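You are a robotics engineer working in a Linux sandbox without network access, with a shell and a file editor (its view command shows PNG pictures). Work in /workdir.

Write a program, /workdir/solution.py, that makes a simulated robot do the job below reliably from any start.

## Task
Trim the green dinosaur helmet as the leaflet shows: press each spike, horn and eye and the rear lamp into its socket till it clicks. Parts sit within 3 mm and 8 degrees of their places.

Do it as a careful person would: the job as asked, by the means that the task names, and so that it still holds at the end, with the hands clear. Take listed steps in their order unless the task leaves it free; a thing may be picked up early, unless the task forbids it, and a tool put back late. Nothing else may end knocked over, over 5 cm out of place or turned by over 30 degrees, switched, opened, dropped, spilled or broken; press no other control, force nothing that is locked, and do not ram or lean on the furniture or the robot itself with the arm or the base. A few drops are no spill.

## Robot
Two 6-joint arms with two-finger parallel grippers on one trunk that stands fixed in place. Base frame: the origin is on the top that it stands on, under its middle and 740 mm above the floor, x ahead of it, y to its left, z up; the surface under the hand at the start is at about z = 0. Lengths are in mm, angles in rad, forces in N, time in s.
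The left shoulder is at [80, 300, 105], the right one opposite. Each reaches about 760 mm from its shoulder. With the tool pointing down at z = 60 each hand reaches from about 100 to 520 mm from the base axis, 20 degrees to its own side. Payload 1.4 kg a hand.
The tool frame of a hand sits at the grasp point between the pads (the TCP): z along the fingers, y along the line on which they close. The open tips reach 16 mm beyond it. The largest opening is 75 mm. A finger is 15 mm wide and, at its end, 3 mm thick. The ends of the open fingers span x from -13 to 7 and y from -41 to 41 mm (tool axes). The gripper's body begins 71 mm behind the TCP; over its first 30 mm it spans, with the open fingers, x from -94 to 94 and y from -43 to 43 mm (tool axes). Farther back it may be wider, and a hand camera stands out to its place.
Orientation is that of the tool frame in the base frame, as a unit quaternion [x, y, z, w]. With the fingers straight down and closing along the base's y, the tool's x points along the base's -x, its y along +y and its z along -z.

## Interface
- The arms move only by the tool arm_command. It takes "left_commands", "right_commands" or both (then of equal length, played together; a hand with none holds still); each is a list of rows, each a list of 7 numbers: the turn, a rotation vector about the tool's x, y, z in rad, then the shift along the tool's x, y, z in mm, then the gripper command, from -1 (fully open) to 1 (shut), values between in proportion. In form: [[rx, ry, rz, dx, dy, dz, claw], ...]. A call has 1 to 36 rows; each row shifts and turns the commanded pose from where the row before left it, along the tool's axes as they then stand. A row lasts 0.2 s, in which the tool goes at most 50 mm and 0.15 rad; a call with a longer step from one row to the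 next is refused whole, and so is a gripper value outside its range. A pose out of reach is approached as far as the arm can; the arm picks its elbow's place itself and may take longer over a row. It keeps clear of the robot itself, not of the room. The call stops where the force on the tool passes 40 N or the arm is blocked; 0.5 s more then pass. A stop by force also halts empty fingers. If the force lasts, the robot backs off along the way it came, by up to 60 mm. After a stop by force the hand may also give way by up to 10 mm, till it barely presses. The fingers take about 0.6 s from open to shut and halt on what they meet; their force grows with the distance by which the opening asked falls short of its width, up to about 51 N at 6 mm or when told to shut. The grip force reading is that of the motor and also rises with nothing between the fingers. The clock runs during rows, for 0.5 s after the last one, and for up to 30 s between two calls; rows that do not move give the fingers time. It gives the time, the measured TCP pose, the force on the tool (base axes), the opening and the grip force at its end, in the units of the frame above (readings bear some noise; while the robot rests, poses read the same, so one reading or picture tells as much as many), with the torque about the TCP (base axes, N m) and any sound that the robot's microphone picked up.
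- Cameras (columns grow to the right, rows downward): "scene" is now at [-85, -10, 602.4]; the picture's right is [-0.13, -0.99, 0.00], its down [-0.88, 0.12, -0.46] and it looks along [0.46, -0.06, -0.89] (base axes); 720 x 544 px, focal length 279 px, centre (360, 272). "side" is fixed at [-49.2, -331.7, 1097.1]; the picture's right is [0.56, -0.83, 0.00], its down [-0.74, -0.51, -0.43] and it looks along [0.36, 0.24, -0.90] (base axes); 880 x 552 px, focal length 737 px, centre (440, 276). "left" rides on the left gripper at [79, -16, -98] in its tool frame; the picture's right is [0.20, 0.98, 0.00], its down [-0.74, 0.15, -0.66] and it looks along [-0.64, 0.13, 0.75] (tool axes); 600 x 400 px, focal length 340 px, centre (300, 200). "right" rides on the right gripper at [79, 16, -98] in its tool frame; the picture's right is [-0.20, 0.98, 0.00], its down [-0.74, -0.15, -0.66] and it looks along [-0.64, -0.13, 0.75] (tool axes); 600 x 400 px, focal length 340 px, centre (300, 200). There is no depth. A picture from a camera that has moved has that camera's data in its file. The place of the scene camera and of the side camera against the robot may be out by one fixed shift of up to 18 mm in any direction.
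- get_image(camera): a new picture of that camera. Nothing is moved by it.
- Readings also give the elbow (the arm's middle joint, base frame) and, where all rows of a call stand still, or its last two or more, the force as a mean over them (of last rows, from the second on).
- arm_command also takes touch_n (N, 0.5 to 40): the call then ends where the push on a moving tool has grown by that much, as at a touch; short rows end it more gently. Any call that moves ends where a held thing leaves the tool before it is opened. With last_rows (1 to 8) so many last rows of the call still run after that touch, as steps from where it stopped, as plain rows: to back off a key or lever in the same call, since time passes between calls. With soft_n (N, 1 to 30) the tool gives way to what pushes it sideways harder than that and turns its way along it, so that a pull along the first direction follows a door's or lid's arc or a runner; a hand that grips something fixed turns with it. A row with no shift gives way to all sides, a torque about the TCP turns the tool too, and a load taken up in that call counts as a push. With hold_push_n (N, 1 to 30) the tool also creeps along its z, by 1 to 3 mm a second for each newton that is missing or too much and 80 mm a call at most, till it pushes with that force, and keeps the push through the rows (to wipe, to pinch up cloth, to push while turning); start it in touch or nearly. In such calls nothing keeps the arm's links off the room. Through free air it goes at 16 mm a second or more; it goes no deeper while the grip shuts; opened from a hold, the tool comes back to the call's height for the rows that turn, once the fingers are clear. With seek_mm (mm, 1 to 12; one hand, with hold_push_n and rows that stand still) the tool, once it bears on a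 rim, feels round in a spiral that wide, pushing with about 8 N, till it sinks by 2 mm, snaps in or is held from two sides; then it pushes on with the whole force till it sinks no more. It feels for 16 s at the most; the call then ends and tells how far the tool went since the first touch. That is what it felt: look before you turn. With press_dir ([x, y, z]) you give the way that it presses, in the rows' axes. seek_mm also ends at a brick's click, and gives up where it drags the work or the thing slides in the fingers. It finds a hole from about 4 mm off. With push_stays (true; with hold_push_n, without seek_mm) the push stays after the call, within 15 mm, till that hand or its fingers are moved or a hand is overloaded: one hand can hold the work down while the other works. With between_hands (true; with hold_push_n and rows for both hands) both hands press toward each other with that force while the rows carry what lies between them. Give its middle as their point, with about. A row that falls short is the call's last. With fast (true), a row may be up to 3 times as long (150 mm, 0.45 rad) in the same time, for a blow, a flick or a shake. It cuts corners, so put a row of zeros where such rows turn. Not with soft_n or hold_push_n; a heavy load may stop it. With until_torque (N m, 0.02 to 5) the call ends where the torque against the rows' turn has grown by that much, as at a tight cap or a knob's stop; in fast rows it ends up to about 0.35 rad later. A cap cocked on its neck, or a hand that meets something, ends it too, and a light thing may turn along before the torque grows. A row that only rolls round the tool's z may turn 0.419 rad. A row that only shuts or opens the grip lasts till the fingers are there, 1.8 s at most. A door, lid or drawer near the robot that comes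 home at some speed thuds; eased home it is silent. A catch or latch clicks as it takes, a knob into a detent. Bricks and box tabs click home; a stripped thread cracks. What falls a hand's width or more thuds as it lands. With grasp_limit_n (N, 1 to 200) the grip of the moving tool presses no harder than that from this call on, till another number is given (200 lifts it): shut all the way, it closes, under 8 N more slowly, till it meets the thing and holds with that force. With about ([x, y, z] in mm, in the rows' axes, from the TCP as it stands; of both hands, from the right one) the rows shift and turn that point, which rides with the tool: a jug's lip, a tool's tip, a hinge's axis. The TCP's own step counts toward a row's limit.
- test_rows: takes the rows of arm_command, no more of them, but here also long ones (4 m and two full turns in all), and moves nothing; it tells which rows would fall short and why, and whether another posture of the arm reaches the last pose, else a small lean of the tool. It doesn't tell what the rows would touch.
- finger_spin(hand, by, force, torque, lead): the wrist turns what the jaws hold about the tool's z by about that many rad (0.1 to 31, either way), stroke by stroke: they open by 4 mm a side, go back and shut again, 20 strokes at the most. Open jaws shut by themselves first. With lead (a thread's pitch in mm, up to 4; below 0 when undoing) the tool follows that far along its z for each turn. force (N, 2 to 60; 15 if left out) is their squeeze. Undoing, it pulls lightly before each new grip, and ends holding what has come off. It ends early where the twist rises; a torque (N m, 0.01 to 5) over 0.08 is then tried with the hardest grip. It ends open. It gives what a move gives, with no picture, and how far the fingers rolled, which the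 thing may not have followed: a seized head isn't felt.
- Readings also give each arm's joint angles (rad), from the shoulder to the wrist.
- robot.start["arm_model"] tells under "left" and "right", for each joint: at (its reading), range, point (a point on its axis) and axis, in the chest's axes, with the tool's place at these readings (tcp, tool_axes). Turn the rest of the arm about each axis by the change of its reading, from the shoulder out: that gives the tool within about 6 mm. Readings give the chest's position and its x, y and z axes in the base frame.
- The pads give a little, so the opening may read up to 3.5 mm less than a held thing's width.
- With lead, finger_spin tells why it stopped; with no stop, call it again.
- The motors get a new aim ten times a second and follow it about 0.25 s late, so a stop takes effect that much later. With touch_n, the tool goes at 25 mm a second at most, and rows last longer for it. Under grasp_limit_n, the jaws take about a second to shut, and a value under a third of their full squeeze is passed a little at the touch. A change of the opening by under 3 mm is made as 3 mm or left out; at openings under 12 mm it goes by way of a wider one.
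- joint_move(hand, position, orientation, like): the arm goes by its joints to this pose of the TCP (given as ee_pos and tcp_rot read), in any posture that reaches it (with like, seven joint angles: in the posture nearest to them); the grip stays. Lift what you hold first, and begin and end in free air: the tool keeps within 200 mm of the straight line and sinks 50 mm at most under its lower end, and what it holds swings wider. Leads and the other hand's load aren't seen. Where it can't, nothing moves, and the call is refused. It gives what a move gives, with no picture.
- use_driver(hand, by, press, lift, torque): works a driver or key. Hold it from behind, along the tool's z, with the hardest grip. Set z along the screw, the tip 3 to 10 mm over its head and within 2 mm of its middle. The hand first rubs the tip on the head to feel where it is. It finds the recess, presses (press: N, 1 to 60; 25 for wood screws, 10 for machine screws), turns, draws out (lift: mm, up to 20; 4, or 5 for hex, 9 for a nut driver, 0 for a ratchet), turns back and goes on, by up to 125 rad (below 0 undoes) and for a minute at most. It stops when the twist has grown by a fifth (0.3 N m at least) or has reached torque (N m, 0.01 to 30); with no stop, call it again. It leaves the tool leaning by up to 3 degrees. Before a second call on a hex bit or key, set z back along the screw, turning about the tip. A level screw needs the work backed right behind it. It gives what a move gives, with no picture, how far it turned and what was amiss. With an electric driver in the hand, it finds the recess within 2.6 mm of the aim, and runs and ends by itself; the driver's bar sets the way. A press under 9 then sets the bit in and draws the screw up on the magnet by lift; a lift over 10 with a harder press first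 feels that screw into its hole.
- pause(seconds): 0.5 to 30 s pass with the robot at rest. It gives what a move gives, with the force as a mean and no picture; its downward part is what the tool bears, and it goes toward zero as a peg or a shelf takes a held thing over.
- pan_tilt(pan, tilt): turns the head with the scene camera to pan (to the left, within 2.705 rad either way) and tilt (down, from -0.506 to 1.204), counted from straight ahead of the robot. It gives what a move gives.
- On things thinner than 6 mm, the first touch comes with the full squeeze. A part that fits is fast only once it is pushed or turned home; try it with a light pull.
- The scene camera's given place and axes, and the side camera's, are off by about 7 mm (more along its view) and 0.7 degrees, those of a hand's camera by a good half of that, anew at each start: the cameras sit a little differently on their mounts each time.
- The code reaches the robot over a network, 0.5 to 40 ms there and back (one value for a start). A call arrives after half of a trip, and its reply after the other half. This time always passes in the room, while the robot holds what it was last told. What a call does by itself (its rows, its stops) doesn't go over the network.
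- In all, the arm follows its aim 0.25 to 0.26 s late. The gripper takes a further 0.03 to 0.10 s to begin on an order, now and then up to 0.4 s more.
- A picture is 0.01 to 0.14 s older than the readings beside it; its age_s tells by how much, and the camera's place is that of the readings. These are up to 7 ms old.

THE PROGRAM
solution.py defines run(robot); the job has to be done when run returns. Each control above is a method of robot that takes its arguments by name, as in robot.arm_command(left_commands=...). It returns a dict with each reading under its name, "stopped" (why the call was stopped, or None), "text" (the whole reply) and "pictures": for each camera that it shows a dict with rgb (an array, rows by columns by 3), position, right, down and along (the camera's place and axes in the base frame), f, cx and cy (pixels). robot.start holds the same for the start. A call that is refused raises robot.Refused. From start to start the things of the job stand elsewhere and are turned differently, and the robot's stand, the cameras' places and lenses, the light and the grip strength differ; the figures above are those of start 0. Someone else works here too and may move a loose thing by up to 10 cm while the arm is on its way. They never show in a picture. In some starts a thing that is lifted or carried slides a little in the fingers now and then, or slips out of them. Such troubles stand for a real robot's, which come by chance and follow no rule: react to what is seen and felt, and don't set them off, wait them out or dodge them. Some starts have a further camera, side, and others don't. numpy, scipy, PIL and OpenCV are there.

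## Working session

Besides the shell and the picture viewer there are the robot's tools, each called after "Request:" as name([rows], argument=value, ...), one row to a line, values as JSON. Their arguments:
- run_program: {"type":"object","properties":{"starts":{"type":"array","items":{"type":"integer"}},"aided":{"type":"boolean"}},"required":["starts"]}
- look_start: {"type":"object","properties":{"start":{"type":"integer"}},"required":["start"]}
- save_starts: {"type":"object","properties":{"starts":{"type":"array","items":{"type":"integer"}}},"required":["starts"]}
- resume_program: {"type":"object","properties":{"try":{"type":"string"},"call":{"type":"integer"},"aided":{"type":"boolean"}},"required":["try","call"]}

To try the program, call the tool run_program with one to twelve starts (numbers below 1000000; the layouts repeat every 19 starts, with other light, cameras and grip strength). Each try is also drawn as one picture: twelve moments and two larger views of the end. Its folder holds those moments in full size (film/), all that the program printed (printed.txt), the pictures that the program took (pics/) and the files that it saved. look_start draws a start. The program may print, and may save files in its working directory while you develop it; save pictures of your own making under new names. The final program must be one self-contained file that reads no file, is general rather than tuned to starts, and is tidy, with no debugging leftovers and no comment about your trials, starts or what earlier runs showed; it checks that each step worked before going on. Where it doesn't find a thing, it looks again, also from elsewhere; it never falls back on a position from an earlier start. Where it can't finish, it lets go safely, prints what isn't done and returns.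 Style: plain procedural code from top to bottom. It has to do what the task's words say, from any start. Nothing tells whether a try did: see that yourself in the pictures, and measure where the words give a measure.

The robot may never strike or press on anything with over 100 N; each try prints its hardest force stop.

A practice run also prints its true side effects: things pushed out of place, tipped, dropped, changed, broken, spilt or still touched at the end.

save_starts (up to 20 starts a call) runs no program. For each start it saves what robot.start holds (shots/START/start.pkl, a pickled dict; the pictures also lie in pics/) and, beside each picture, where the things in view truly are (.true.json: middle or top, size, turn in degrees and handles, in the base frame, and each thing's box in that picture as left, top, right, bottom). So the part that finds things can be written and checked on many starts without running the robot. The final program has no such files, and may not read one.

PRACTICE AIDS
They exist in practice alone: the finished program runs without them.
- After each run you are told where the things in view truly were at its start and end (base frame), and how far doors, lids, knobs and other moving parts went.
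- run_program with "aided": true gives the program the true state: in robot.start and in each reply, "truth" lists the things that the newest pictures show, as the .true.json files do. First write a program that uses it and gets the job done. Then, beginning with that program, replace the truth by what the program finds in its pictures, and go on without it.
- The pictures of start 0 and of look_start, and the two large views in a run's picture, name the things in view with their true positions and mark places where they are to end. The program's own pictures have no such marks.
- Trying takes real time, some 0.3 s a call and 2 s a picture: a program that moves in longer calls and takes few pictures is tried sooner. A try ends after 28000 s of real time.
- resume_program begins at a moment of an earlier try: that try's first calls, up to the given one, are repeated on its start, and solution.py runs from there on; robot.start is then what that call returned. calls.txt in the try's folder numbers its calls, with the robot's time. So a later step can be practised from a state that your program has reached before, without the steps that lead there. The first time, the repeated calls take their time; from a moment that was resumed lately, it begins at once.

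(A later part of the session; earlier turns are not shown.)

View /workdir/v/a.jpg

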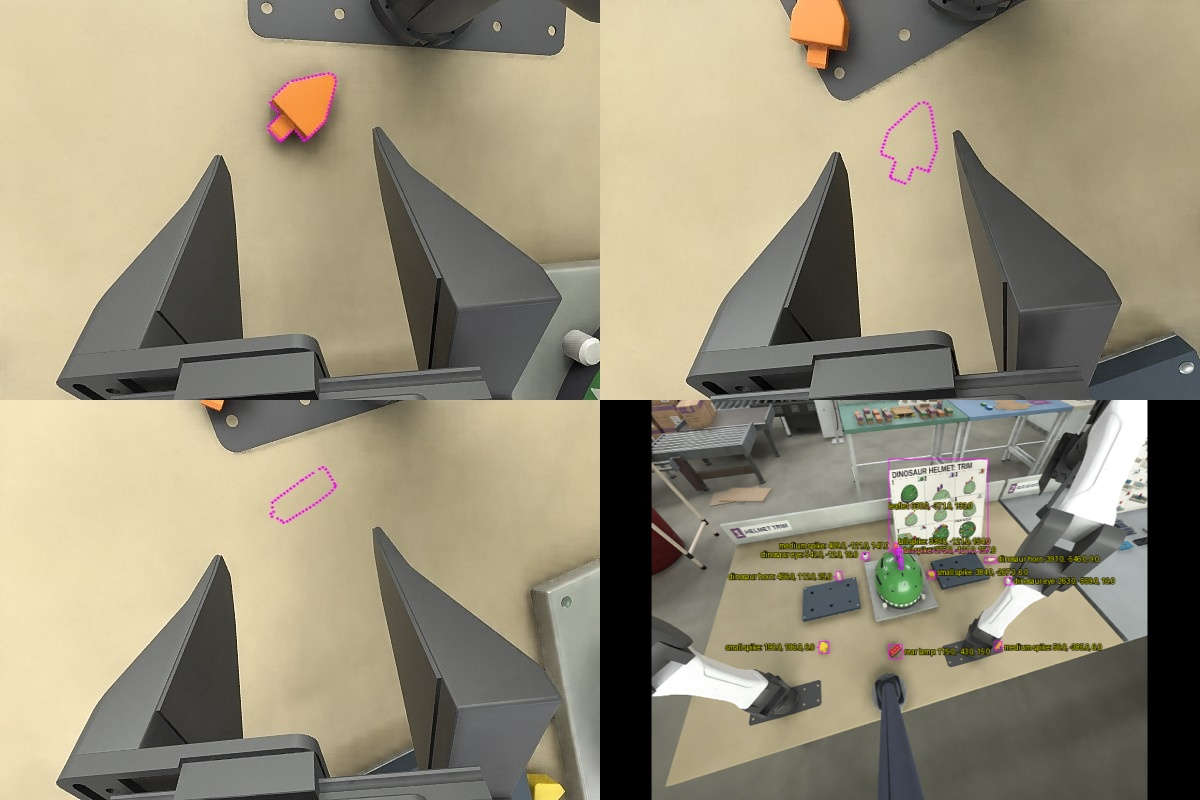

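```bash
cd /workdir; wc -l src/*; cat src/s1_geometry.py src/s2_shapes.py
```

```text
   166 src/s1_geometry.py
   190 src/s2_shapes.py
   139 src/s3_room.py
   303 src/s4_motion.py
   221 src/s5_plan.py
   120 src/s6_views.py
   165 src/s7_match.py
    57 src/s8_calibrate.py
   198 src/s90_fixtures.py
   253 src/s91_parts.py
   409 src/s92_handle.py
   122 src/s93_job.py
  2343 total
"""Trim the dinosaur helmet: find every part, bring it into a grip that suits its socket and press it home.

Lengths are in mm and angles in rad. A pose is a 4 x 4 matrix; most helpers also take stacks of them.
"""
import itertools
import re
from types import SimpleNamespace as Record

import cv2
import numpy as np
from scipy.linalg import block_diag
from scipy.sparse.csgraph import shortest_path
from scipy.spatial import ConvexHull
from scipy.spatial.transform import Rotation


class Setback(Exception):
    """A step did not work; the caller looks again and tries anew."""


# ---------------------------------------------------------------- poses

EX, EY, EZ = np.eye(3)
DOWN = np.diag([-1.0, 1.0, -1.0])


def norm(v):
    return np.linalg.norm(v, axis=-1)


def unit(v):
    v = np.asarray(v, float)
    return v / np.maximum(norm(v), 1e-12)[..., None]


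def skew(v):
    return np.cross(np.eye(3), np.asarray(v, float)[..., None, :])


def rot(axis, angle=1.0):
    """Rotation matrix for the rotation vector axis * angle."""
    v = np.asarray(axis, float) * np.asarray(angle, float)[..., None]
    half_turns, K = norm(v)[..., None, None] / np.pi, skew(v)
    return np.eye(3) + np.sinc(half_turns) * K + 0.5 * np.sinc(half_turns / 2) ** 2 * (K @ K)


def rotvec(R):
    return Rotation.from_matrix(R.reshape(-1, 3, 3)).as_rotvec().reshape(R.shape[:-1])


def pose(R=np.eye(3), p=(0, 0, 0)):
    p = np.asarray(p, float)
    T = np.zeros(np.broadcast_shapes(R.shape[:-2], p.shape[:-1]) + (4, 4))
    T[..., :3, :3], T[..., :3, 3], T[..., 3, 3] = R, p, 1.0
    return T


def inv(T):
    R = np.swapaxes(T[..., :3, :3], -1, -2)
    return pose(R, -(R @ T[..., :3, 3:])[..., 0])


def apply(T, points):
    return np.asarray(points, float) @ np.swapaxes(T[..., :3, :3], -1, -2) + (
        T[..., None, :3, 3] if np.ndim(points) > 1 else T[..., :3, 3])


def frame(origin, z, x=EX):
    """Pose with its z axis along z and its x axis as near to x as can be."""
    z = unit(z)
    y = unit(np.cross(z, x))
    return pose(np.stack(np.broadcast_arrays(np.cross(y, z), y, z), -1), origin)


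def shifted(T, shift):
    return pose(T[..., :3, :3], T[..., :3, 3] + shift)


def nudged(T, step):
    """T turned about its own origin by step[:3] and shifted by step[3:], both in base axes."""
    return pose(rot(step[..., :3]) @ T[..., :3, :3], T[..., :3, 3] + step[..., 3:])


def step_between(A, B):
    """The step that nudges A to B."""
    turn = rotvec(B[..., :3, :3] @ np.swapaxes(A[..., :3, :3], -1, -2))
    return np.concatenate([turn, B[..., :3, 3] - A[..., :3, 3]], -1)


def lever(offset):
    """Matrix that gives a rigid step as it is felt at a point that far away."""
    return np.block([[np.eye(3), np.zeros((3, 3))], [-skew(offset), np.eye(3)]])


def spread(turn, shift):
    """Covariance of a step from its standard deviations."""
    return np.diag(np.r_[np.broadcast_to(turn, 3), np.broadcast_to(shift, 3)] ** 2.0)


def grid(*axes):
    return np.array(list(itertools.product(*axes)), float)


def circle(count):
    angles = np.arange(count) * 2 * np.pi / count
    return np.c_[np.cos(angles), np.sin(angles)]


# ---------------------------------------------------------------- arm kinematics

SIDES = {'left': 1.0, 'right': -1.0}
JOINT_LOW = np.array([-2.583, -1.536, 0.035, -1.536, 0.035, -2.059])
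JOINT_HIGH = np.array([3.019, 2.059, 3.054, 1.536, 3.107, 2.059])
JOINT_LEVERS = np.array([420.0, 440.0, 360.0, 260.0, 190.0, 130.0])
UPPER_ARM, FOREARM, FOREARM_BEND = 264.0, np.hypot(245.0, 60.0), np.arctan2(60.0, 245.0)
SHOULDER_OFFSET, WRIST_LINK, WRIST_TO_TCP = 20.0, 74.0, np.array([44.0, 0.0, 166.3])


def mounted(side):
    """An arm's chain as the robot takes it to be: its side and the pose of its foot."""
    return Record(side=side, base=pose(p=(60.0, 300.0 * side, 105.0)))


def forward(chain, q):
    """Tool pose, and the places of shoulder, elbow, wrist bend and wrist centre."""
    side, q = chain.side, np.moveaxis(np.asarray(q, float), -1, 0)
    swing = rot(EZ, -side * q[0])

    def link(length, angle):
        return length * (np.sin(angle)[..., None] * swing[..., 0] + np.cos(angle)[..., None] * EZ)

    pitch = q[1] + q[2] + q[3]
    shoulder = SHOULDER_OFFSET * swing[..., 0]
    elbow = shoulder + link(UPPER_ARM, q[1])
    bend = elbow + link(FOREARM, q[1] + q[2] - FOREARM_BEND)
    wrist = bend + link(WRIST_LINK, pitch)
    R = swing @ rot(EY, pitch - np.pi) @ rot(EX, side * (q[4] - np.pi / 2)) @ rot(EZ, side * q[5]) @ DOWN
    links = np.stack([shoulder, elbow, bend, wrist], -2)
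    return chain.base @ pose(R, wrist + R @ WRIST_TO_TCP), apply(chain.base, links)


def inverse(chain, T):
    """Joint angles with the elbow up for a tool pose; not a number where the arm is too short."""
    side, T = chain.side, inv(chain.base) @ T
    R = T[..., :3, :3]
    x, y, z = np.moveaxis(T[..., :3, 3] - R @ WRIST_TO_TCP, -1, 0)
    swing = np.arctan2(y, x)
    ahead = np.cos(swing) * R[..., 0, 2] + np.sin(swing) * R[..., 1, 2]
    lean = np.arcsin(np.clip(np.cos(swing) * R[..., 1, 2] - np.sin(swing) * R[..., 0, 2], -1, 1))
    pitch = (np.arctan2(ahead, R[..., 2, 2]) + 0.3) % (2 * np.pi) - 0.3
    out = np.hypot(x, y) - SHOULDER_OFFSET - WRIST_LINK * np.sin(pitch)
    up = z - WRIST_LINK * np.cos(pitch)
    cosine = (out ** 2 + up ** 2 - UPPER_ARM ** 2 - FOREARM ** 2) / (2 * UPPER_ARM * FOREARM)
    elbow = np.arccos(np.where(abs(cosine) < 0.98, cosine, np.nan))
    lift = np.arctan2(out, up) - np.arctan2(FOREARM * np.sin(elbow), UPPER_ARM + FOREARM * np.cos(elbow))
    across = np.stack([np.cos(swing) * np.cos(pitch), np.sin(swing) * np.cos(pitch), -np.sin(pitch)], -1)
    roll = np.arctan2((across * R[..., 1]).sum(-1), (across * R[..., 0]).sum(-1))
    elbow = elbow + FOREARM_BEND
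    return np.stack([-side * swing, lift, elbow, pitch - lift - elbow, np.pi / 2 + side * lean, side * roll], -1)


def jacobian(chain, q):
    """Step of the tool per rad of each joint."""
    q = np.asarray(q)[..., None, :]
    steps = step_between(forward(chain, q)[0], forward(chain, q + 1e-5 * np.eye(6))[0])
    return np.swapaxes(steps, -1, -2) / 1e-5


# ---------------------------------------------------------------- shapes
# A shape is a list of convex pieces. A flat piece (a mark) is only seen; a solid one also stands in the way.

AROUND = unit(np.delete(grid(*[(-1, 0, 1)] * 3), 13, 0))


def solid(points, paint=None):
    hull = ConvexHull(points)
    a, b, c = hull.points[hull.simplices].transpose(1, 0, 2)
    normals = hull.equations[np.argsort(-norm(np.cross(b - a, c - a))), :3]
    normals = np.r_[normals, AROUND]
    normals = normals[np.unique(np.round(normals * 3.4), axis=0, return_index=True)[1]]
    face, corner = np.nonzero(hull.neighbors > np.arange(len(a))[:, None])
    ends = hull.simplices[face[:, None], (corner[:, None] + (1, 2)) % 3]
    points = hull.points[hull.vertices]
    return Record(points=points, paint=paint, facing=None, normals=normals, reach=(points @ normals.T).max(0),
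                  edges=hull.points[ends], faces=hull.equations[np.c_[face, hull.neighbors[face, corner]]])


def mark(points, facing, paint):
    return Record(points=points, paint=paint, facing=facing, edges=np.stack([points, np.roll(points, 1, 0)], 1))


def flat(T, contour):
    return apply(T, stack((contour, 0)))


def rounded(half_x, half_y, radius):
    """Outline of a rectangle with round corners."""
    rim = circle(16) @ rot(EZ, np.pi / 16)[:2, :2]
    return np.sign(rim) * (half_x - radius, half_y - radius) + rim * radius * 1.02


def stack(*layers):
    """Corners of a body from its outlines at several heights."""
    return np.vstack([np.c_[contour, np.full(len(contour), z)] for contour, z in layers])


def turned(*profile):
    return stack(*[(circle(24) * radius, z) for radius, z in profile])


def box(low, high):
    return grid(*zip(low, high))


def solids(shape):
    return [piece for piece in shape if piece.facing is None]


def corners(shape):
    return np.vstack([piece.points for piece in solids(shape)])


def body(shape, T, cov=None, pad=0.0, **more):
    """A shape at a pose, with the covariance of that pose; as an obstacle it counts as thicker by pad."""
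    return Record(shape=shape, T=T, cov=cov, pad=pad, **more)


# A part's origin is the middle of its foot, its peg points along -z and x is to lie along the crest.
PEG, SEAT = 11.0, 1.0


def tab(paint):
    return solid(stack((rounded(5.0, 1.8, 0.01), 0), (rounded(5.0, 1.8, 0.01), 1 - PEG),
                       (rounded(4.4, 1.2, 0.01), -PEG)), paint)


def peg(paint):
    return solid(turned((2.85, 0), (2.85, 1 - PEG), (2.2, -PEG)), paint)


def slab(half_x, half_y, bottom, top, bevel, paint):
    wide, narrow = rounded(half_x, half_y, 3.1), rounded(half_x - bevel, half_y - bevel, 2.1)
    return solid(stack((narrow, bottom), (wide, bottom + bevel), (wide, top - bevel), (narrow, top)), paint)


FIRM, FAIR, ROUGH = 0, 1, 2


def pinch(turn, width, across, along, grade=FIRM, tilt=0.0, middle=(0, 0, 0)):
    """Two opposite faces: how they are turned about the peg, their distance and the points where pads may bear.

    A firm pinch presses a part home, a fair one sets it into a tray and a rough one only lays it down elsewhere.
    """
    return Record(T=pose(rot(EY, tilt) @ rot(EZ, turn), middle), width=width, face=grid(across, along), grade=grade)


def part_kind(name, tint, height, shape, rests, lying, pinches, is_round=False):
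    """Rests are the attitudes in which a part may be found, lying those in which it may be put down."""
    points = corners(shape)
    endwise = pinch(np.pi / 2, height + PEG, (-1, 1), (-1, 1), ROUGH, np.pi / 2, (0, 0, (height - PEG) / 2))
    return Record(name=name, tint=tint, height=height, shape=shape, rests=rests, lying=lying, round=is_round,
                  pinches=pinches + [endwise], probes=np.unique(points[(points @ AROUND.T).argmax(0)], axis=0),
                  grips=None)


def spike_kind(name, paint, shoulder, height):
    def profile(inset):
        sides = grid((inset - 13.5, 13.5 - inset), (inset, shoulder))
        return np.r_[sides, circle(12)[:7] * (4.0 - inset) + (0, height - 4.0)]

    blade = stack((profile(0.7), -6.0), (profile(0), -5.3), (profile(0), 5.3), (profile(0.7), 6.0))[:, [0, 2, 1]]
    slant = np.arctan2(13.5, height - 4 - shoulder) - np.arcsin(4 / np.hypot(13.5, height - 4 - shoulder))
    faces = pinch(0.0, 12.0, np.arange(-12, 13, 2), np.arange(1, height, 2))
    faces.face = faces.face[abs(faces.face[:, 0]) < 12.6 - (faces.face[:, 1] - shoulder) * np.tan(slant)]
    pinches = [faces, pinch(np.pi / 2, 27.0, np.arange(-5, 6, 2), np.arange(1.5, shoulder, 2), FAIR)]
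    for side in (1, -1):
        normal, corner = np.array([side * np.cos(slant), 0, np.sin(slant)]), -13.2 * side * EX
        width = normal @ ((13.5 * side, 0, shoulder) - corner)
        pinches.append(pinch(np.pi / 2, width, np.arange(-5, 6, 2), (-1, 1, 3), ROUGH, -side * slant,
                             corner + normal * width / 2))
    rests = [rot(EX, np.pi / 2), rot(EY, np.pi / 2 + slant), rot(EY, np.pi / 2)]
    return part_kind(name, paint, height, [solid(blade, paint), tab(paint)], rests, rests[:1], pinches)


def horn_kind():
    cone = turned((9.4, 0), (9.45, 15.4), (8.56, 20), (6.64, 28), (3.94, 35.5), (2.7, 38))
    rests = [rot(EY, np.radians(tilt)) for tilt in (0, 68, 90, 102)]
    return part_kind('horn', 'pale', 38.0, [solid(cone, 'cream'), peg('cream')], rests, rests[2:3],
                     [pinch(0.0, 18.9, (-1, 1), np.arange(2, 16, 2))], is_round=True)


def eye_kind():
    ball = turned((13.25, 0), (13.4, 9), (13.04, 13), (11.22, 16.5), (8.0, 19.6))
    shape = [solid(ball, 'white'), peg('white'), mark(turned((7.05, 19.2)), EZ, 'black')]
    rests = [rot(EY, np.radians(tilt)) for tilt in (0, 47, 91, 99, 180)]
    return part_kind('eye', 'pale', 19.6, shape, rests, rests[2:3],
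                     [pinch(0.0, 26.7, (-1, 1), np.arange(2, 13, 2))], is_round=True)


def lamp_kind():
    shape = [slab(10.8, 20.6, 0, 8.7, 1.3, 'black'), slab(9.4, 19.1, 8.7, 17.2, 1.9, 'red'), tab('black')]
    rests = [np.eye(3), rot(EX, np.radians(28)), rot(EY, np.pi / 2), rot(EX, np.pi / 2), rot(EX, np.pi)]
    pinches = [pinch(turn, width - narrower, np.arange(-7, 8, 2), np.arange(low, low + 7, 2), grade)
               for turn, width in ((0.0, 41.2), (np.pi / 2, 21.6))
               for narrower, low, grade in ((0.0, 2, FIRM), (2.0, 9, ROUGH))]
    return part_kind('lamp', 'red', 17.2, shape, rests, rests[2:4], pinches)


TALL, MEDIUM = spike_kind('tall spike', 'purple', 16.5, 40.2), spike_kind('medium spike', 'orange', 12.7, 32.5)
SMALL, HORN, EYE, LAMP = spike_kind('small spike', 'yellow', 9.6, 25.5), horn_kind(), eye_kind(), lamp_kind()
KINDS = [TALL, MEDIUM, SMALL, HORN, EYE, LAMP]

# The helmet's origin is on the table under its middle; its teeth are at -x. The steps are in the leaflet's order.
SHELL_AXES, SHELL_MIDDLE = np.array([116.8, 94.8, 112.9]), np.array([0.0, 0.0, 26.9])
CREST = [pose(rot(EY, tilt), (x, 0, z)) for x, z, tilt in [
    (-81.32, 109.86, -0.75), (-55.67, 127.61, -0.48), (-26.03, 138.2, -0.21), (5.54, 140.88, 0.04),
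    (36.73, 135.44, 0.30), (65.26, 122.27, 0.57), (91.75, 99.3, 0.87)]]
STEPS = ([(TALL, CREST[2]), (TALL, CREST[3]), (MEDIUM, CREST[1]), (MEDIUM, CREST[4]),
          (SMALL, CREST[0]), (SMALL, CREST[5])]
         + [(HORN, frame((-35.35, 46.75 * side, 120.87), (-0.35, 0.69 * side, 1))) for side in (1, -1)]
         + [(EYE, frame((-84.21, 41.53 * side, 90.33), (-1.26, 0.91 * side, 1))) for side in (1, -1)]
         + [(LAMP, CREST[6])])
VENTS = [((22.34, 54.68, 115.35), (0.180, 0.652, 0.737), (-0.966, 0.258, 0.008), 23.38),
         ((71.01, 35.75, 105.17), (0.590, 0.430, 0.683), (0.598, -0.801, -0.013), 12.12),
         ((-20.56, 79.05, 83.79), (-0.152, 0.882, 0.445), (-0.985, -0.171, 0.002), 25.49),
         ((49.08, 73.89, 76.72), (0.371, 0.839, 0.398), (-0.916, 0.402, 0.006), 25.38)]


def helmet_shape():
    rings = [(np.cos(a) * circle(72) * SHELL_AXES[:2], np.sin(a) * SHELL_AXES[2])
             for a in np.radians(np.arange(5, 90, 5))]
    rim = circle(36) * (SHELL_AXES[:2] + 1.5)
    shape = [solid(stack(*rings) + SHELL_MIDDLE, 'green'), solid(stack((rim, 14), (rim, 40)))]
    for kind, T in STEPS:
        shape.append(mark(flat(T, circle(16) * 4.13 if kind.round else rounded(6.37, 3.07, 0.5)), T[:3, 2], 'socket'))
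    for (middle, normal, along, length), side in itertools.product(VENTS, (1, -1)):
        T = frame(*np.array([middle, normal, along]) * (1, side, 1))
        rays = flat(T, rounded(length, 4.94, 3.84)) - SHELL_MIDDLE
        rays = np.linspace(rays, np.roll(rays, -1, 0), 4, endpoint=False, axis=1).reshape(-1, 3)
        shape.append(mark(SHELL_MIDDLE + rays / norm(rays / (SHELL_AXES + 0.15))[:, None], T[:3, 2], 'vent'))
    return shape


HELMET = helmet_shape()
JIG = [solid(box((-137.8, -118.1, 0), (137.8, 118.1, 14.5)))]
JIG += [solid(turned((10, 0), (10, 36)) + (x, y, 0)) for x, y in grid((-89, 89), (-77, 77))]
TRAY_TOP, TRAY_HALF = 18.0, (69.8, 104.7)
TRAY_HOLES = grid((-37.5, 37.5), (-70, 0, 70), (TRAY_TOP,))
TRAY = [solid(box((-69.8, -104.7, 0), (69.8, 104.7, TRAY_TOP)), 'blue')]
LEAFLET_FACE, LEAFLET_HALF = pose(rot(EY, -1.095), (-28.5, 0, 133)), (149.5, 210.0)
LEAFLET = [solid(apply(LEAFLET_FACE, box((-149.5, -210, -3), (149.5, 210, 0))), 'paper'),
           solid([(x, y, z) for x, z in ((-85, 0), (45, 255), (97, 0)) for y in (-205, 205)])]
ROBOT_STAND = [solid(turned((48, 0), (48, 90))), solid(np.r_[turned((30, 0)), turned((30, 560)) - (90, 0, 0)]),
               solid(turned((80, 520), (80, 680)) - (90, 0, 0))]
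ROBOT_STAND += [solid(points + (60, 300 * side, 0)) for side in (1, -1)
                for points in (box((-42, -104, 0), (42, 104, 56)), turned((48, 0), (56, 135)))]
```

```bash
cd /workdir; cat src/s3_room.py src/s4_motion.py
```

```text
# ---------------------------------------------------------------- clearance
# The arm is a set of balls (x, y, z, radius) whose radii include a safety margin.

# A finger's sections from the tip back: depth, back edge, inner face and outer face.
FINGER = np.array([(16.7, -6.9, 0.1, 2.85), (3.2, -19.0, 0.1, 5.33), (-10.7, -31.4, 0.9, 7.7),
                   (-45.0, -60.5, 3.0, 22.0), (-56.0, -84.0, 3.0, 25.0), (-66.0, -94.0, 3.0, 25.0)])
FINGER_FRONT = 4.1
GRIPPER_BALLS = np.r_[np.c_[grid((-82, -57, -32, -7), (-30, 0, 30), (-83,)), np.full(12, 18)],
                      [(-44, 0, z, 37) for z in (-115, -145, -175)],
                      [(x, 0, z, r) for x, z, r in ((5, -130, 16), (30, -122, 17), (55, -114, 20), (84, -105, 22))]]
HAND_CORNERS = np.r_[grid((0,), (-38, 38), (8,)), grid((-40,), (-48, 48), (-30,)), grid((-88, 0), (-55, 55), (-62,)),
                     [(84, 0, -108)]]
FAR = 40.0


def finger_section(z):
    """Back edge and thickness of a finger at that depth."""
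    depth, back, _, thickness = FINGER[::-1].T
    return np.interp(z, depth, back), np.interp(z, depth, thickness)


def finger_balls():
    balls = []
    for z in (15, 10, 4, -3, -12, -24, -38, -56):
        back, thickness = finger_section(z)
        radius = thickness / 2
        balls += [(x, radius, z, radius + 0.8 + (15 - z) * 0.05)
                  for x in np.linspace(FINGER_FRONT + 1 - radius, back + radius, 3 if z > 5 else 4)]
    return np.array(balls)


FINGER_BALLS = finger_balls()


def hand_shape(opening):
    """The fingers and the palm as the hand's own camera sees them."""
    sections = [grid((back, FINGER_FRONT), (opening / 2 + inner, opening / 2 + outer), (z,))
                for z, back, inner, outer in FINGER]
    pieces = [solid(np.vstack(sections[first:last]) * (1, side, 1), paint)
              for first, last, paint in ((0, 3, 'black'), (2, 4, 'black'), (3, 6, None)) for side in (1, -1)]
    return pieces + [solid(box((-94, -70, -90), (9, 70, -60)))]


def hand_balls(side, opening):
    finger = FINGER_BALLS + (0, opening / 2, 0, 0)
    gripper = GRIPPER_BALLS.copy()
    gripper[:, 1] -= side * 0.2 * np.maximum(gripper[:, 0], 0)
    return np.r_[finger, finger * (1, -1, 1, 1), gripper]


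def arm_balls(arm, q, balls):
    """Middles and radii of the balls of an arm, from the tool's to those of the upper arm."""
    T, links = forward(arm, q)
    blend = [(0, 0, 0, 1), (0, 0, 0.5, 0.5)] + [(0, t, 1 - t, 0) for t in np.linspace(0, 1, 6)]
    blend += [(t, 1 - t, 0, 0) for t in (0.2, 0.42)]
    radii = [46, 46, 46, 42, 42, 46, 52, 56, 50, 46]
    return np.concatenate([apply(T, balls[:, :3]), blend @ links], -2), np.r_[balls[:, 3], radii]


def clearance(middles, radii, obstacles, far=FAR, floor=0.0):
    """Least gap between each set of balls and the table or the obstacles, up to far."""
    centres = middles.reshape(-1, 3).astype(np.float32)
    radius = np.broadcast_to(radii, middles.shape[:-1]).ravel().astype(np.float32)
    gaps = np.minimum(centres[:, 2] - radius - floor, far)
    x, y, z, reach = *np.ascontiguousarray(centres.T), radius + far
    for thing in obstacles:
        for piece in solids(thing.shape):
            placed = apply(thing.T, piece.points)
            low, high = placed.min(0) - thing.pad, placed.max(0) + thing.pad
            near = np.flatnonzero(z - reach < high[2])
            for axis, values in enumerate((x, y)):
                near = near[abs(values[near] - (low + high)[axis] / 2) < (high - low)[axis] / 2 + reach[near]]
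            if len(near):
                normals = (piece.normals @ thing.T[:3, :3].T).astype(np.float32)
                levels = (piece.reach + thing.pad + normals @ thing.T[:3, 3]).astype(np.float32)
                gaps[near] = np.minimum(gaps[near], (normals @ centres[near].T - levels[:, None]).max(0) - radius[near])
    return gaps.reshape(middles.shape[:-1]).min(-1)


def from_refused(arm, q):
    """How far these joint angles are from each posture that the robot would not take."""
    return norm((q[..., None, :] - arm.refused) * JOINT_LEVERS)


def own_gap(arm, q):
    """Gap between a hand and its own upper arm, or between the arm and a refused posture."""
    T, links = forward(arm, q)
    points, upper = apply(T, HAND_CORNERS) - links[..., :1, :], links[..., 1:2, :] - links[..., :1, :]
    along = np.clip((points * upper).sum(-1, keepdims=True) / UPPER_ARM ** 2, 0, 1)
    return np.minimum(norm(points - along * upper).min(-1) - 66, from_refused(arm, q).min(-1, initial=np.inf) - 20)


def arm_clearance(arm, q, balls, obstacles, far=FAR, floor=0.0):
    """As clearance, for an arm at these true joint angles."""
    return np.minimum(clearance(*arm_balls(arm, q, balls), obstacles, far, floor), own_gap(arm, q))


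def gaps_apart(arm, q, balls, groups, far):
    """The gaps to the table, to the arm itself and to each group of obstacles, side by side."""
    middles, radii = arm_balls(arm, q, balls)
    return np.stack([clearance(middles, radii, [], np.inf), np.minimum(own_gap(arm, q), far)]
                    + [clearance(middles, radii, group, far, -np.inf) for group in groups], -1)


def grouped(arm, q, balls, obstacles, near):
    """Each obstacle that is near the arm in one of these postures by itself, and all the others together."""
    gaps = gaps_apart(arm, q, balls, [[thing] for thing in obstacles], near).min(0)[2:]
    return ([[thing] for thing, gap in zip(obstacles, gaps) if gap < near]
            + [[thing for thing, gap in zip(obstacles, gaps) if gap >= near]])


def arm_body(arm, q, margin):
    """An arm as an obstacle."""
    middles, radii = arm_balls(arm, q, hand_balls(arm.side, 75.0))
    middles, radii = np.r_[middles, [arm.base[:3, 3]]], np.r_[radii, 50.0] + margin
    skin = middles[:, None] + radii[:, None, None] * AROUND
    groups = [skin[:-18], skin[-18:-15], skin[-15:-11], skin[-11:-8], skin[-9:-3], skin[-4:]]
    return body([solid(group.reshape(-1, 3)) for group in groups], np.eye(4))


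def surroundings(cell, without=None):
    return [thing for thing in cell.fixtures + cell.parts if thing is not without and thing.T is not None]


def trim(cell):
    return [part for part in cell.parts if part.socket is not None]


def guarded(cell, obstacles, pad):
    """The obstacles with a pad round the leaflet, the helmet and its trim: they are light and give at a touch."""
    light = [cell.helmet, cell.leaflet] + trim(cell)
    return [body(thing.shape, thing.T, pad=pad) if any(thing is each for each in light) else thing
            for thing in obstacles]


def other_arm(cell, arm):
    return cell.arms[arm is cell.arms[0]]


# ---------------------------------------------------------------- the arms as they truly stand
# arm.q is the reading and arm.aim what the motors were told. arm.errors holds the joints' offsets, the step of the
# camera on its mount, the joints' sag and the step of the arm's foot. A close picture may shift arm.base further,
# which then holds until the arm travels on. A joint comes to rest short of its aim by arm.droop, and by arm.drag
# against the way that it last went; both are learnt from every free move.

PARK = np.array([-0.8, 0.0, 1.1, 1.3, np.pi / 2, 0.0])
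USUAL_DRAG = np.radians([0.23, 0.53, 0.5, 0.42, 0.35, 0.35])
ERRORS_USUAL = np.r_[np.zeros(12), 0, 0.0006, 0.002, 0.011, 0.008, 0, np.zeros(6)]
ERRORS_SPREAD = np.r_[0.012, [0.025] * 2, [0.035] * 3, [0.0035] * 3, 4, 3, 5, 1e-6, 0.0004, 0.001, [0.004] * 3,
                      [0.005] * 3, 7, 5, 4]
ROOM, HEADROOM = 16.0, 42.0


def new_arm(name, reply):
    arm = Record(name=name, side=SIDES[name], base=mounted(SIDES[name]).base, aim=None, claw=-1.0, way_up=EZ,
                 errors=ERRORS_USUAL, errors_cov=np.diag(ERRORS_SPREAD ** 2), sights=[], held=None, sees_held=False,
                 droop=np.zeros(6), drag=USUAL_DRAG, aim_is_sure=False, refused=np.zeros((0, 6)))
    take_reading(arm, reply)
    return arm


def take_reading(arm, reply):
    """The tool's pose reads more steadily than the joints do, so it is used to sharpen them."""
    q, chain = np.delete(np.array(reply[arm.name + '_joint angles'], float), 2), mounted(arm.side)
    read = pose(Rotation.from_quat(reply[arm.name + '_tcp_rot']).as_matrix(), reply[arm.name + '_ee_pos'])
    scale = np.repeat((1.0, 0.01), 3)
    slopes = np.r_[scale[:, None] * jacobian(chain, q), np.eye(6)]
    arm.q = q + np.linalg.pinv(slopes)[:, :6] @ (scale * step_between(forward(chain, q)[0], read))
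    arm.opening = reply[arm.name + '_grip_width']


def gravity_torques(side, q):
    """Rough torque of the arm's own weight about each joint, in N m."""
    T, links = forward(mounted(side), q)
    shoulder, elbow, bend, wrist = np.moveaxis(links, -2, 0)
    masses = [(1.3, (shoulder + elbow) / 2), (1.3, (elbow + bend) / 2), (0.7, (bend + wrist) / 2),
              (0.7, apply(T, (-40, 0, -100)))]
    swing = rot(EZ, -side * q[..., 0])
    lean_axis = side * (swing @ rot(EY, q[..., 1:4].sum(-1) - np.pi))[..., 0]
    joints = [(shoulder, swing[..., 1], 0), (elbow, swing[..., 1], 1), (bend, swing[..., 1], 2),
              (wrist, lean_axis, 3), (wrist, -side * T[..., :3, 2], 3)]
    torques = [sum(0.00981 * mass * (np.cross(middle - point, -EZ) * axis).sum(-1) for mass, middle in masses[first:])
               for point, axis, first in joints]
    return np.stack([0 * torques[0]] + torques, -1)


def joint_errors(side, q, errors):
    return errors[..., :6] + errors[..., 12:18] * gravity_torques(side, q)


def calibrated_base(side, errors):
    return nudged(mounted(side).base, errors[..., 18:])


def true_joints(arm):
    return arm.q + joint_errors(arm.side, arm.q, arm.errors)


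def tool_pose(arm):
    return forward(arm, true_joints(arm))[0]


def readings_for(arm, q):
    return q - joint_errors(arm.side, q - arm.errors[:6], arm.errors)


def joint_margin(arm, q):
    q = readings_for(arm, q)
    return np.nan_to_num(np.minimum(q - JOINT_LOW, JOINT_HIGH - q).min(-1), nan=-1.0)


def joints_for(arm, T):
    """True joint angles for a tool pose, kept within the joints' ranges."""
    q = inverse(arm, T)
    errors = q - readings_for(arm, q)
    return np.clip(q, JOINT_LOW + errors + 0.025, JOINT_HIGH + errors - 0.025)


def tool_balls(arm):
    """The balls of the hand as it is now, with what it holds."""
    balls = hand_balls(arm.side, arm.opening)
    if arm.held is None:
        return balls
    points = apply(arm.in_hand, arm.held.kind.probes)
    return np.r_[balls, np.c_[points, np.full(len(points), 1.0)]]


# ---------------------------------------------------------------- moving

def note(cell, reply):
    """Take the readings, and listen: a part snaps as it latches and pops as it comes loose again."""
    for arm in cell.arms:
        take_reading(arm, reply)
    for sound in re.findall(r'snap|click|pop', reply['text']):
        cell.clicked = sound != 'pop'
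    return reply


def call(cell, control, **arguments):
    try:
        return note(cell, getattr(cell.robot, control)(**arguments))
    except cell.robot.Refused as refusal:
        raise Setback(f'{control} was refused: {refusal}') from None


def within_range(aims):
    return np.clip(aims, JOINT_LOW + 0.015, JOINT_HIGH - 0.015)


def take_up(cell, arm):
    """If the motors' aim is not known, aim at where the arm is. Close to its own body the robot may refuse that."""
    if arm.aim is not None:
        return
    arm.aim, arm.aim_is_sure = within_range(arm.q + arm.droop), True
    T = forward(mounted(arm.side), arm.aim)[0]
    try:
        call(cell, 'joint_move', hand=arm.name, position=T[:3, 3].tolist(), like=np.insert(arm.aim, 2, 0).tolist(),
             orientation=Rotation.from_matrix(T[:3, :3]).as_quat().tolist())
    except Setback:
        arm.aim_is_sure = False


def rows_through(arm, aims):
    poses = forward(mounted(arm.side), aims)[0]
    steps = inv(poses[:-1]) @ poses[1:]
    return np.c_[rotvec(steps[:, :3, :3]), steps[:, :3, 3], np.full(len(steps), arm.claw)]


def send(cell, arm, aims):
    """Lead the motors through these joint aims, one a row; a step that is too long for a row is split."""
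    take_up(cell, arm)
    aims = np.r_[[arm.aim], within_range(aims)]
    while True:
        rows = rows_through(arm, aims)
        long = np.flatnonzero((norm(rows[:, :3]) > 0.147) | (norm(rows[:, 3:6]) > 49))
        if not len(long):
            break
        aims = np.insert(aims, long + 1, (aims[long] + aims[long + 1]) / 2, axis=0)
    arm.aim = None
    for first in range(0, len(rows), 36):
        reply = call(cell, 'arm_command', **{arm.name + '_commands': rows[first:first + 36].tolist()})
        if reply['stopped']:
            raise Setback(f'the {arm.name} arm was stopped: {reply["stopped"]}')
        if 'out of reach' in reply['text']:
            arm.refused = np.r_[arm.refused, [true_joints(arm)]]
            raise Setback(f'the {arm.name} arm fell short')
    arm.aim = aims[-1] if arm.aim_is_sure else None


def check_reach(cell, arm, path):
    """Ask the robot whether it would follow a path; it keeps clear of its own body by rules of its own."""
    take_up(cell, arm)
    path = path[np.unique(np.linspace(len(path) - 1, 0, 36).astype(int))]
    rows = rows_through(arm, np.r_[[arm.aim], within_range(readings_for(arm, path) + arm.droop)])
    try:
        short = re.search(r'short: row (\d+)', cell.robot.test_rows(**{arm.name + '_commands': rows.tolist()})['text'])
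    except cell.robot.Refused:
        return
    if short and arm.aim_is_sure:
        arm.refused = np.r_[arm.refused, [path[int(short[1]) - 1]]]
        raise Setback(f'the {arm.name} arm would fall short')


def in_rows(arm, path, pace):
    """Thin a dense joint path out to one point a row, with at most the given steps and gentle ends."""
    poses = forward(arm, path)[0]
    moves = step_between(poses[:-1], poses[1:])
    lengths = np.maximum(norm(moves[:, 3:]), 350 * norm(moves[:, :3])) + 1e-9
    along = np.r_[0, np.cumsum(lengths)]
    pace = np.broadcast_to(pace, along.shape).copy()
    pace[[0, -1]] = np.minimum(pace[[0, -1]], 6.0)
    pace = np.sqrt((pace ** 2 + 30 * abs(along[:, None] - along)).min(1))
    rows = np.r_[0, np.cumsum(lengths * 2 / (pace[:-1] + pace[1:]))]
    marks = np.linspace(0, rows[-1], int(rows[-1]) + 2)[1:]
    return np.stack([np.interp(marks, rows, joint) for joint in path.T], 1)


def follow(cell, arm, path, pace, free=True):
    """Move through true joint angles, leading each joint by as much as its friction holds it back."""
    take_up(cell, arm)
    pace = np.broadcast_to(pace, len(path))
    goals = in_rows(arm, np.r_[[arm.q], readings_for(arm, path)], np.r_[pace[0], pace])
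    aims, reached, ways, strain = [arm.aim], arm.q, np.zeros(6), arm.aim - arm.q - arm.droop
    for goal in goals:
        moving = abs(goal - reached) * JOINT_LEVERS > 0.35
        ways, reached = np.where(moving, np.sign(goal - reached), ways), np.where(moving, goal, reached)
        drag = np.clip(ways * strain, arm.drag, arm.drag + 0.006 * (len(goals) == 1))
        aims.append(np.where(moving, goal + arm.droop + ways * drag, aims[-1]))
    send(cell, arm, aims[1:])
    if free and norm((reached - arm.q) * JOINT_LEVERS) > 26:
        arm.aim = None
        raise Setback(f'something holds the {arm.name} arm back')
    if free and arm.aim is not None:
        surprise = np.clip(ways * (arm.aim - arm.q - arm.droop) - arm.drag, -0.01, 0.01) * abs(ways)
        surprise = np.where(ways * (reached - arm.q) > 0, np.maximum(surprise, 0), surprise)
        arm.droop, arm.drag = arm.droop + 0.22 * ways * surprise, np.maximum(arm.drag + 0.05 * surprise, 0.002)


def joint_line(a, b):
    return np.linspace(a, b, int(norm((b - a) * JOINT_LEVERS) / 10) + 2)[1:]


def height_of(arm, q, balls):
    return clearance(*arm_balls(arm, q, balls), [], far=200.0)


def way_out(arm, T, up, balls, obstacles):
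    """Joint path from a pose straight along up till there is room all round, and for unknown parts below."""
    path = joints_for(arm, shifted(T, np.arange(0, 100, 4.0)[:, None] * up))
    path = path[np.cumsum(~(path[:, 2] > min(path[0, 2] - 0.01, 0.6))) == 0]
    if not len(path):
        raise Setback('a pose is out of reach')
    gaps = gaps_apart(arm, path, balls, grouped(arm, path[:1], balls, obstacles, ROOM), ROOM + 4)
    usable = np.cumsum((gaps < np.minimum(gaps[0] - 3.0, 3.0)).any(1)) == 0
    room = 4 * np.minimum(gaps[:, 0], HEADROOM + ROOM + 4) - (np.maximum(ROOM + 4 - gaps, 0) ** 2).sum(1)
    return path[:np.argmax(room - 1e3 * ~usable) + 1]


def way_between(cell, arm, start, goal, balls, obstacles):
    """Short joint path between two postures, by way of raised and random ones.

    Where an end lies close to an obstacle, the path may be as close to that one, but only near that end.
    """
    ends = np.array([start, goal])
    groups = grouped(arm, ends, balls, obstacles, ROOM + 2)
    headroom = np.r_[HEADROOM, np.zeros(len(groups) + 1)]
    at_ends = gaps_apart(arm, ends, balls, groups, ROOM + 2) - 1.5

    def is_free(q, need):
        leave = 0.06 * norm((q[:, None] - ends) * JOINT_LEVERS)[..., None] * (headroom == 0)
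        needed = np.minimum(need + headroom, (at_ends + leave).min(1))
        return (gaps_apart(arm, q, balls, groups, ROOM + 2) >= needed).all(1)

    raised = joints_for(arm, shifted(forward(arm, ends)[0][:, None], np.array([40, 90, 160, 250])[:, None] * EZ))
    folded = [np.r_[end[0], lift, 1.55, 1.0, end[4:]]
              for end in (start, (start + goal) / 2, goal) for lift in (-0.35, 0.1)]
    nodes = np.r_[ends, raised.reshape(-1, 6), folded]
    for extra, need in ((0, ROOM), (40, ROOM), (60, 11.0), (120, 7.0)):
        between = start + np.clip(cell.random.uniform(-0.3, 1.3, (extra, 1)), 0, 1) * (goal - start)
        scatter = cell.random.normal((0, -0.2, 0, -0.1, 0, 0), 0.3, (extra, 6))
        nodes = np.r_[nodes, between + scatter * cell.random.uniform(0.3, 1.2, (extra, 1))]
        nodes = nodes[(joint_margin(arm, nodes) > 0.025) | (np.arange(len(nodes)) < 2)]
        nodes = nodes[is_free(nodes, need)]
        lengths = norm((nodes[:, None] - nodes) * JOINT_LEVERS) + 30
        checked = set()
        for _ in range(150):
            previous = shortest_path(lengths, indices=0, return_predecessors=True)[1]
            if previous[1] < 0:
                break
            stops = [1]
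            while stops[0] != 0:
                stops.insert(0, previous[stops[0]])
            for a, b in set(zip(stops, stops[1:])) - checked:
                checked.add((a, b))
                if not is_free(joint_line(nodes[a], nodes[b]), need).all():
                    lengths[a, b] = lengths[b, a] = np.inf
            if all(np.isfinite(lengths[a, b]) for a, b in zip(stops, stops[1:])):
                return np.vstack([joint_line(nodes[a], nodes[b]) for a, b in zip(stops, stops[1:])])
    raise Setback(f'no free way for the {arm.name} arm')


def obstacles_for(cell, arm):
    other = other_arm(cell, arm)
    return guarded(cell, surroundings(cell, arm.held), 3.0) + [arm_body(other, true_joints(other), 35.0)]


def travel(cell, arm, goal, up=EZ, opening=None, onward=0.0):
    """Move to a tool pose round all obstacles, leaving along arm.way_up and arriving against up.

    The arm has to be able to go onward from there by that much.
    """
    obstacles, balls = obstacles_for(cell, arm), tool_balls(arm)
    if opening is not None:
        balls = np.r_[balls, hand_balls(arm.side, opening)[:2 * len(FINGER_BALLS)]]
    leaving = way_out(arm, tool_pose(arm), arm.way_up, balls, obstacles)
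    if len(leaving) > 1:
        follow(cell, arm, leaving, np.clip(1.3 * arm_clearance(arm, leaving, balls, obstacles), 9.0, 30.0))
    if opening is not None and claw_for(opening) != arm.claw:
        set_opening(cell, arm, opening)
    arm.base = calibrated_base(arm.side, arm.errors)
    arriving = way_out(arm, goal, up, balls, obstacles)[::-1]
    path = np.r_[way_between(cell, arm, true_joints(arm), arriving[0], balls, obstacles), arriving]
    check_reach(cell, arm, np.r_[path, [joints_for(arm, shifted(goal, -onward * up))]])
    arm.way_up = up
    follow(cell, arm, path, np.clip(1.3 * arm_clearance(arm, path, balls, obstacles), 9.0, 42.0))


def park(cell, arm):
    if norm((true_joints(arm) - PARK) * JOINT_LEVERS) > 60:
        travel(cell, arm, forward(arm, PARK)[0])


def claw_for(opening):
    return float(np.clip(1 - opening / 37.5, -1, 1))


def set_opening(cell, arm, opening):
    arm.claw = claw_for(opening)
    take_up(cell, arm)
    send(cell, arm, [arm.aim])
```

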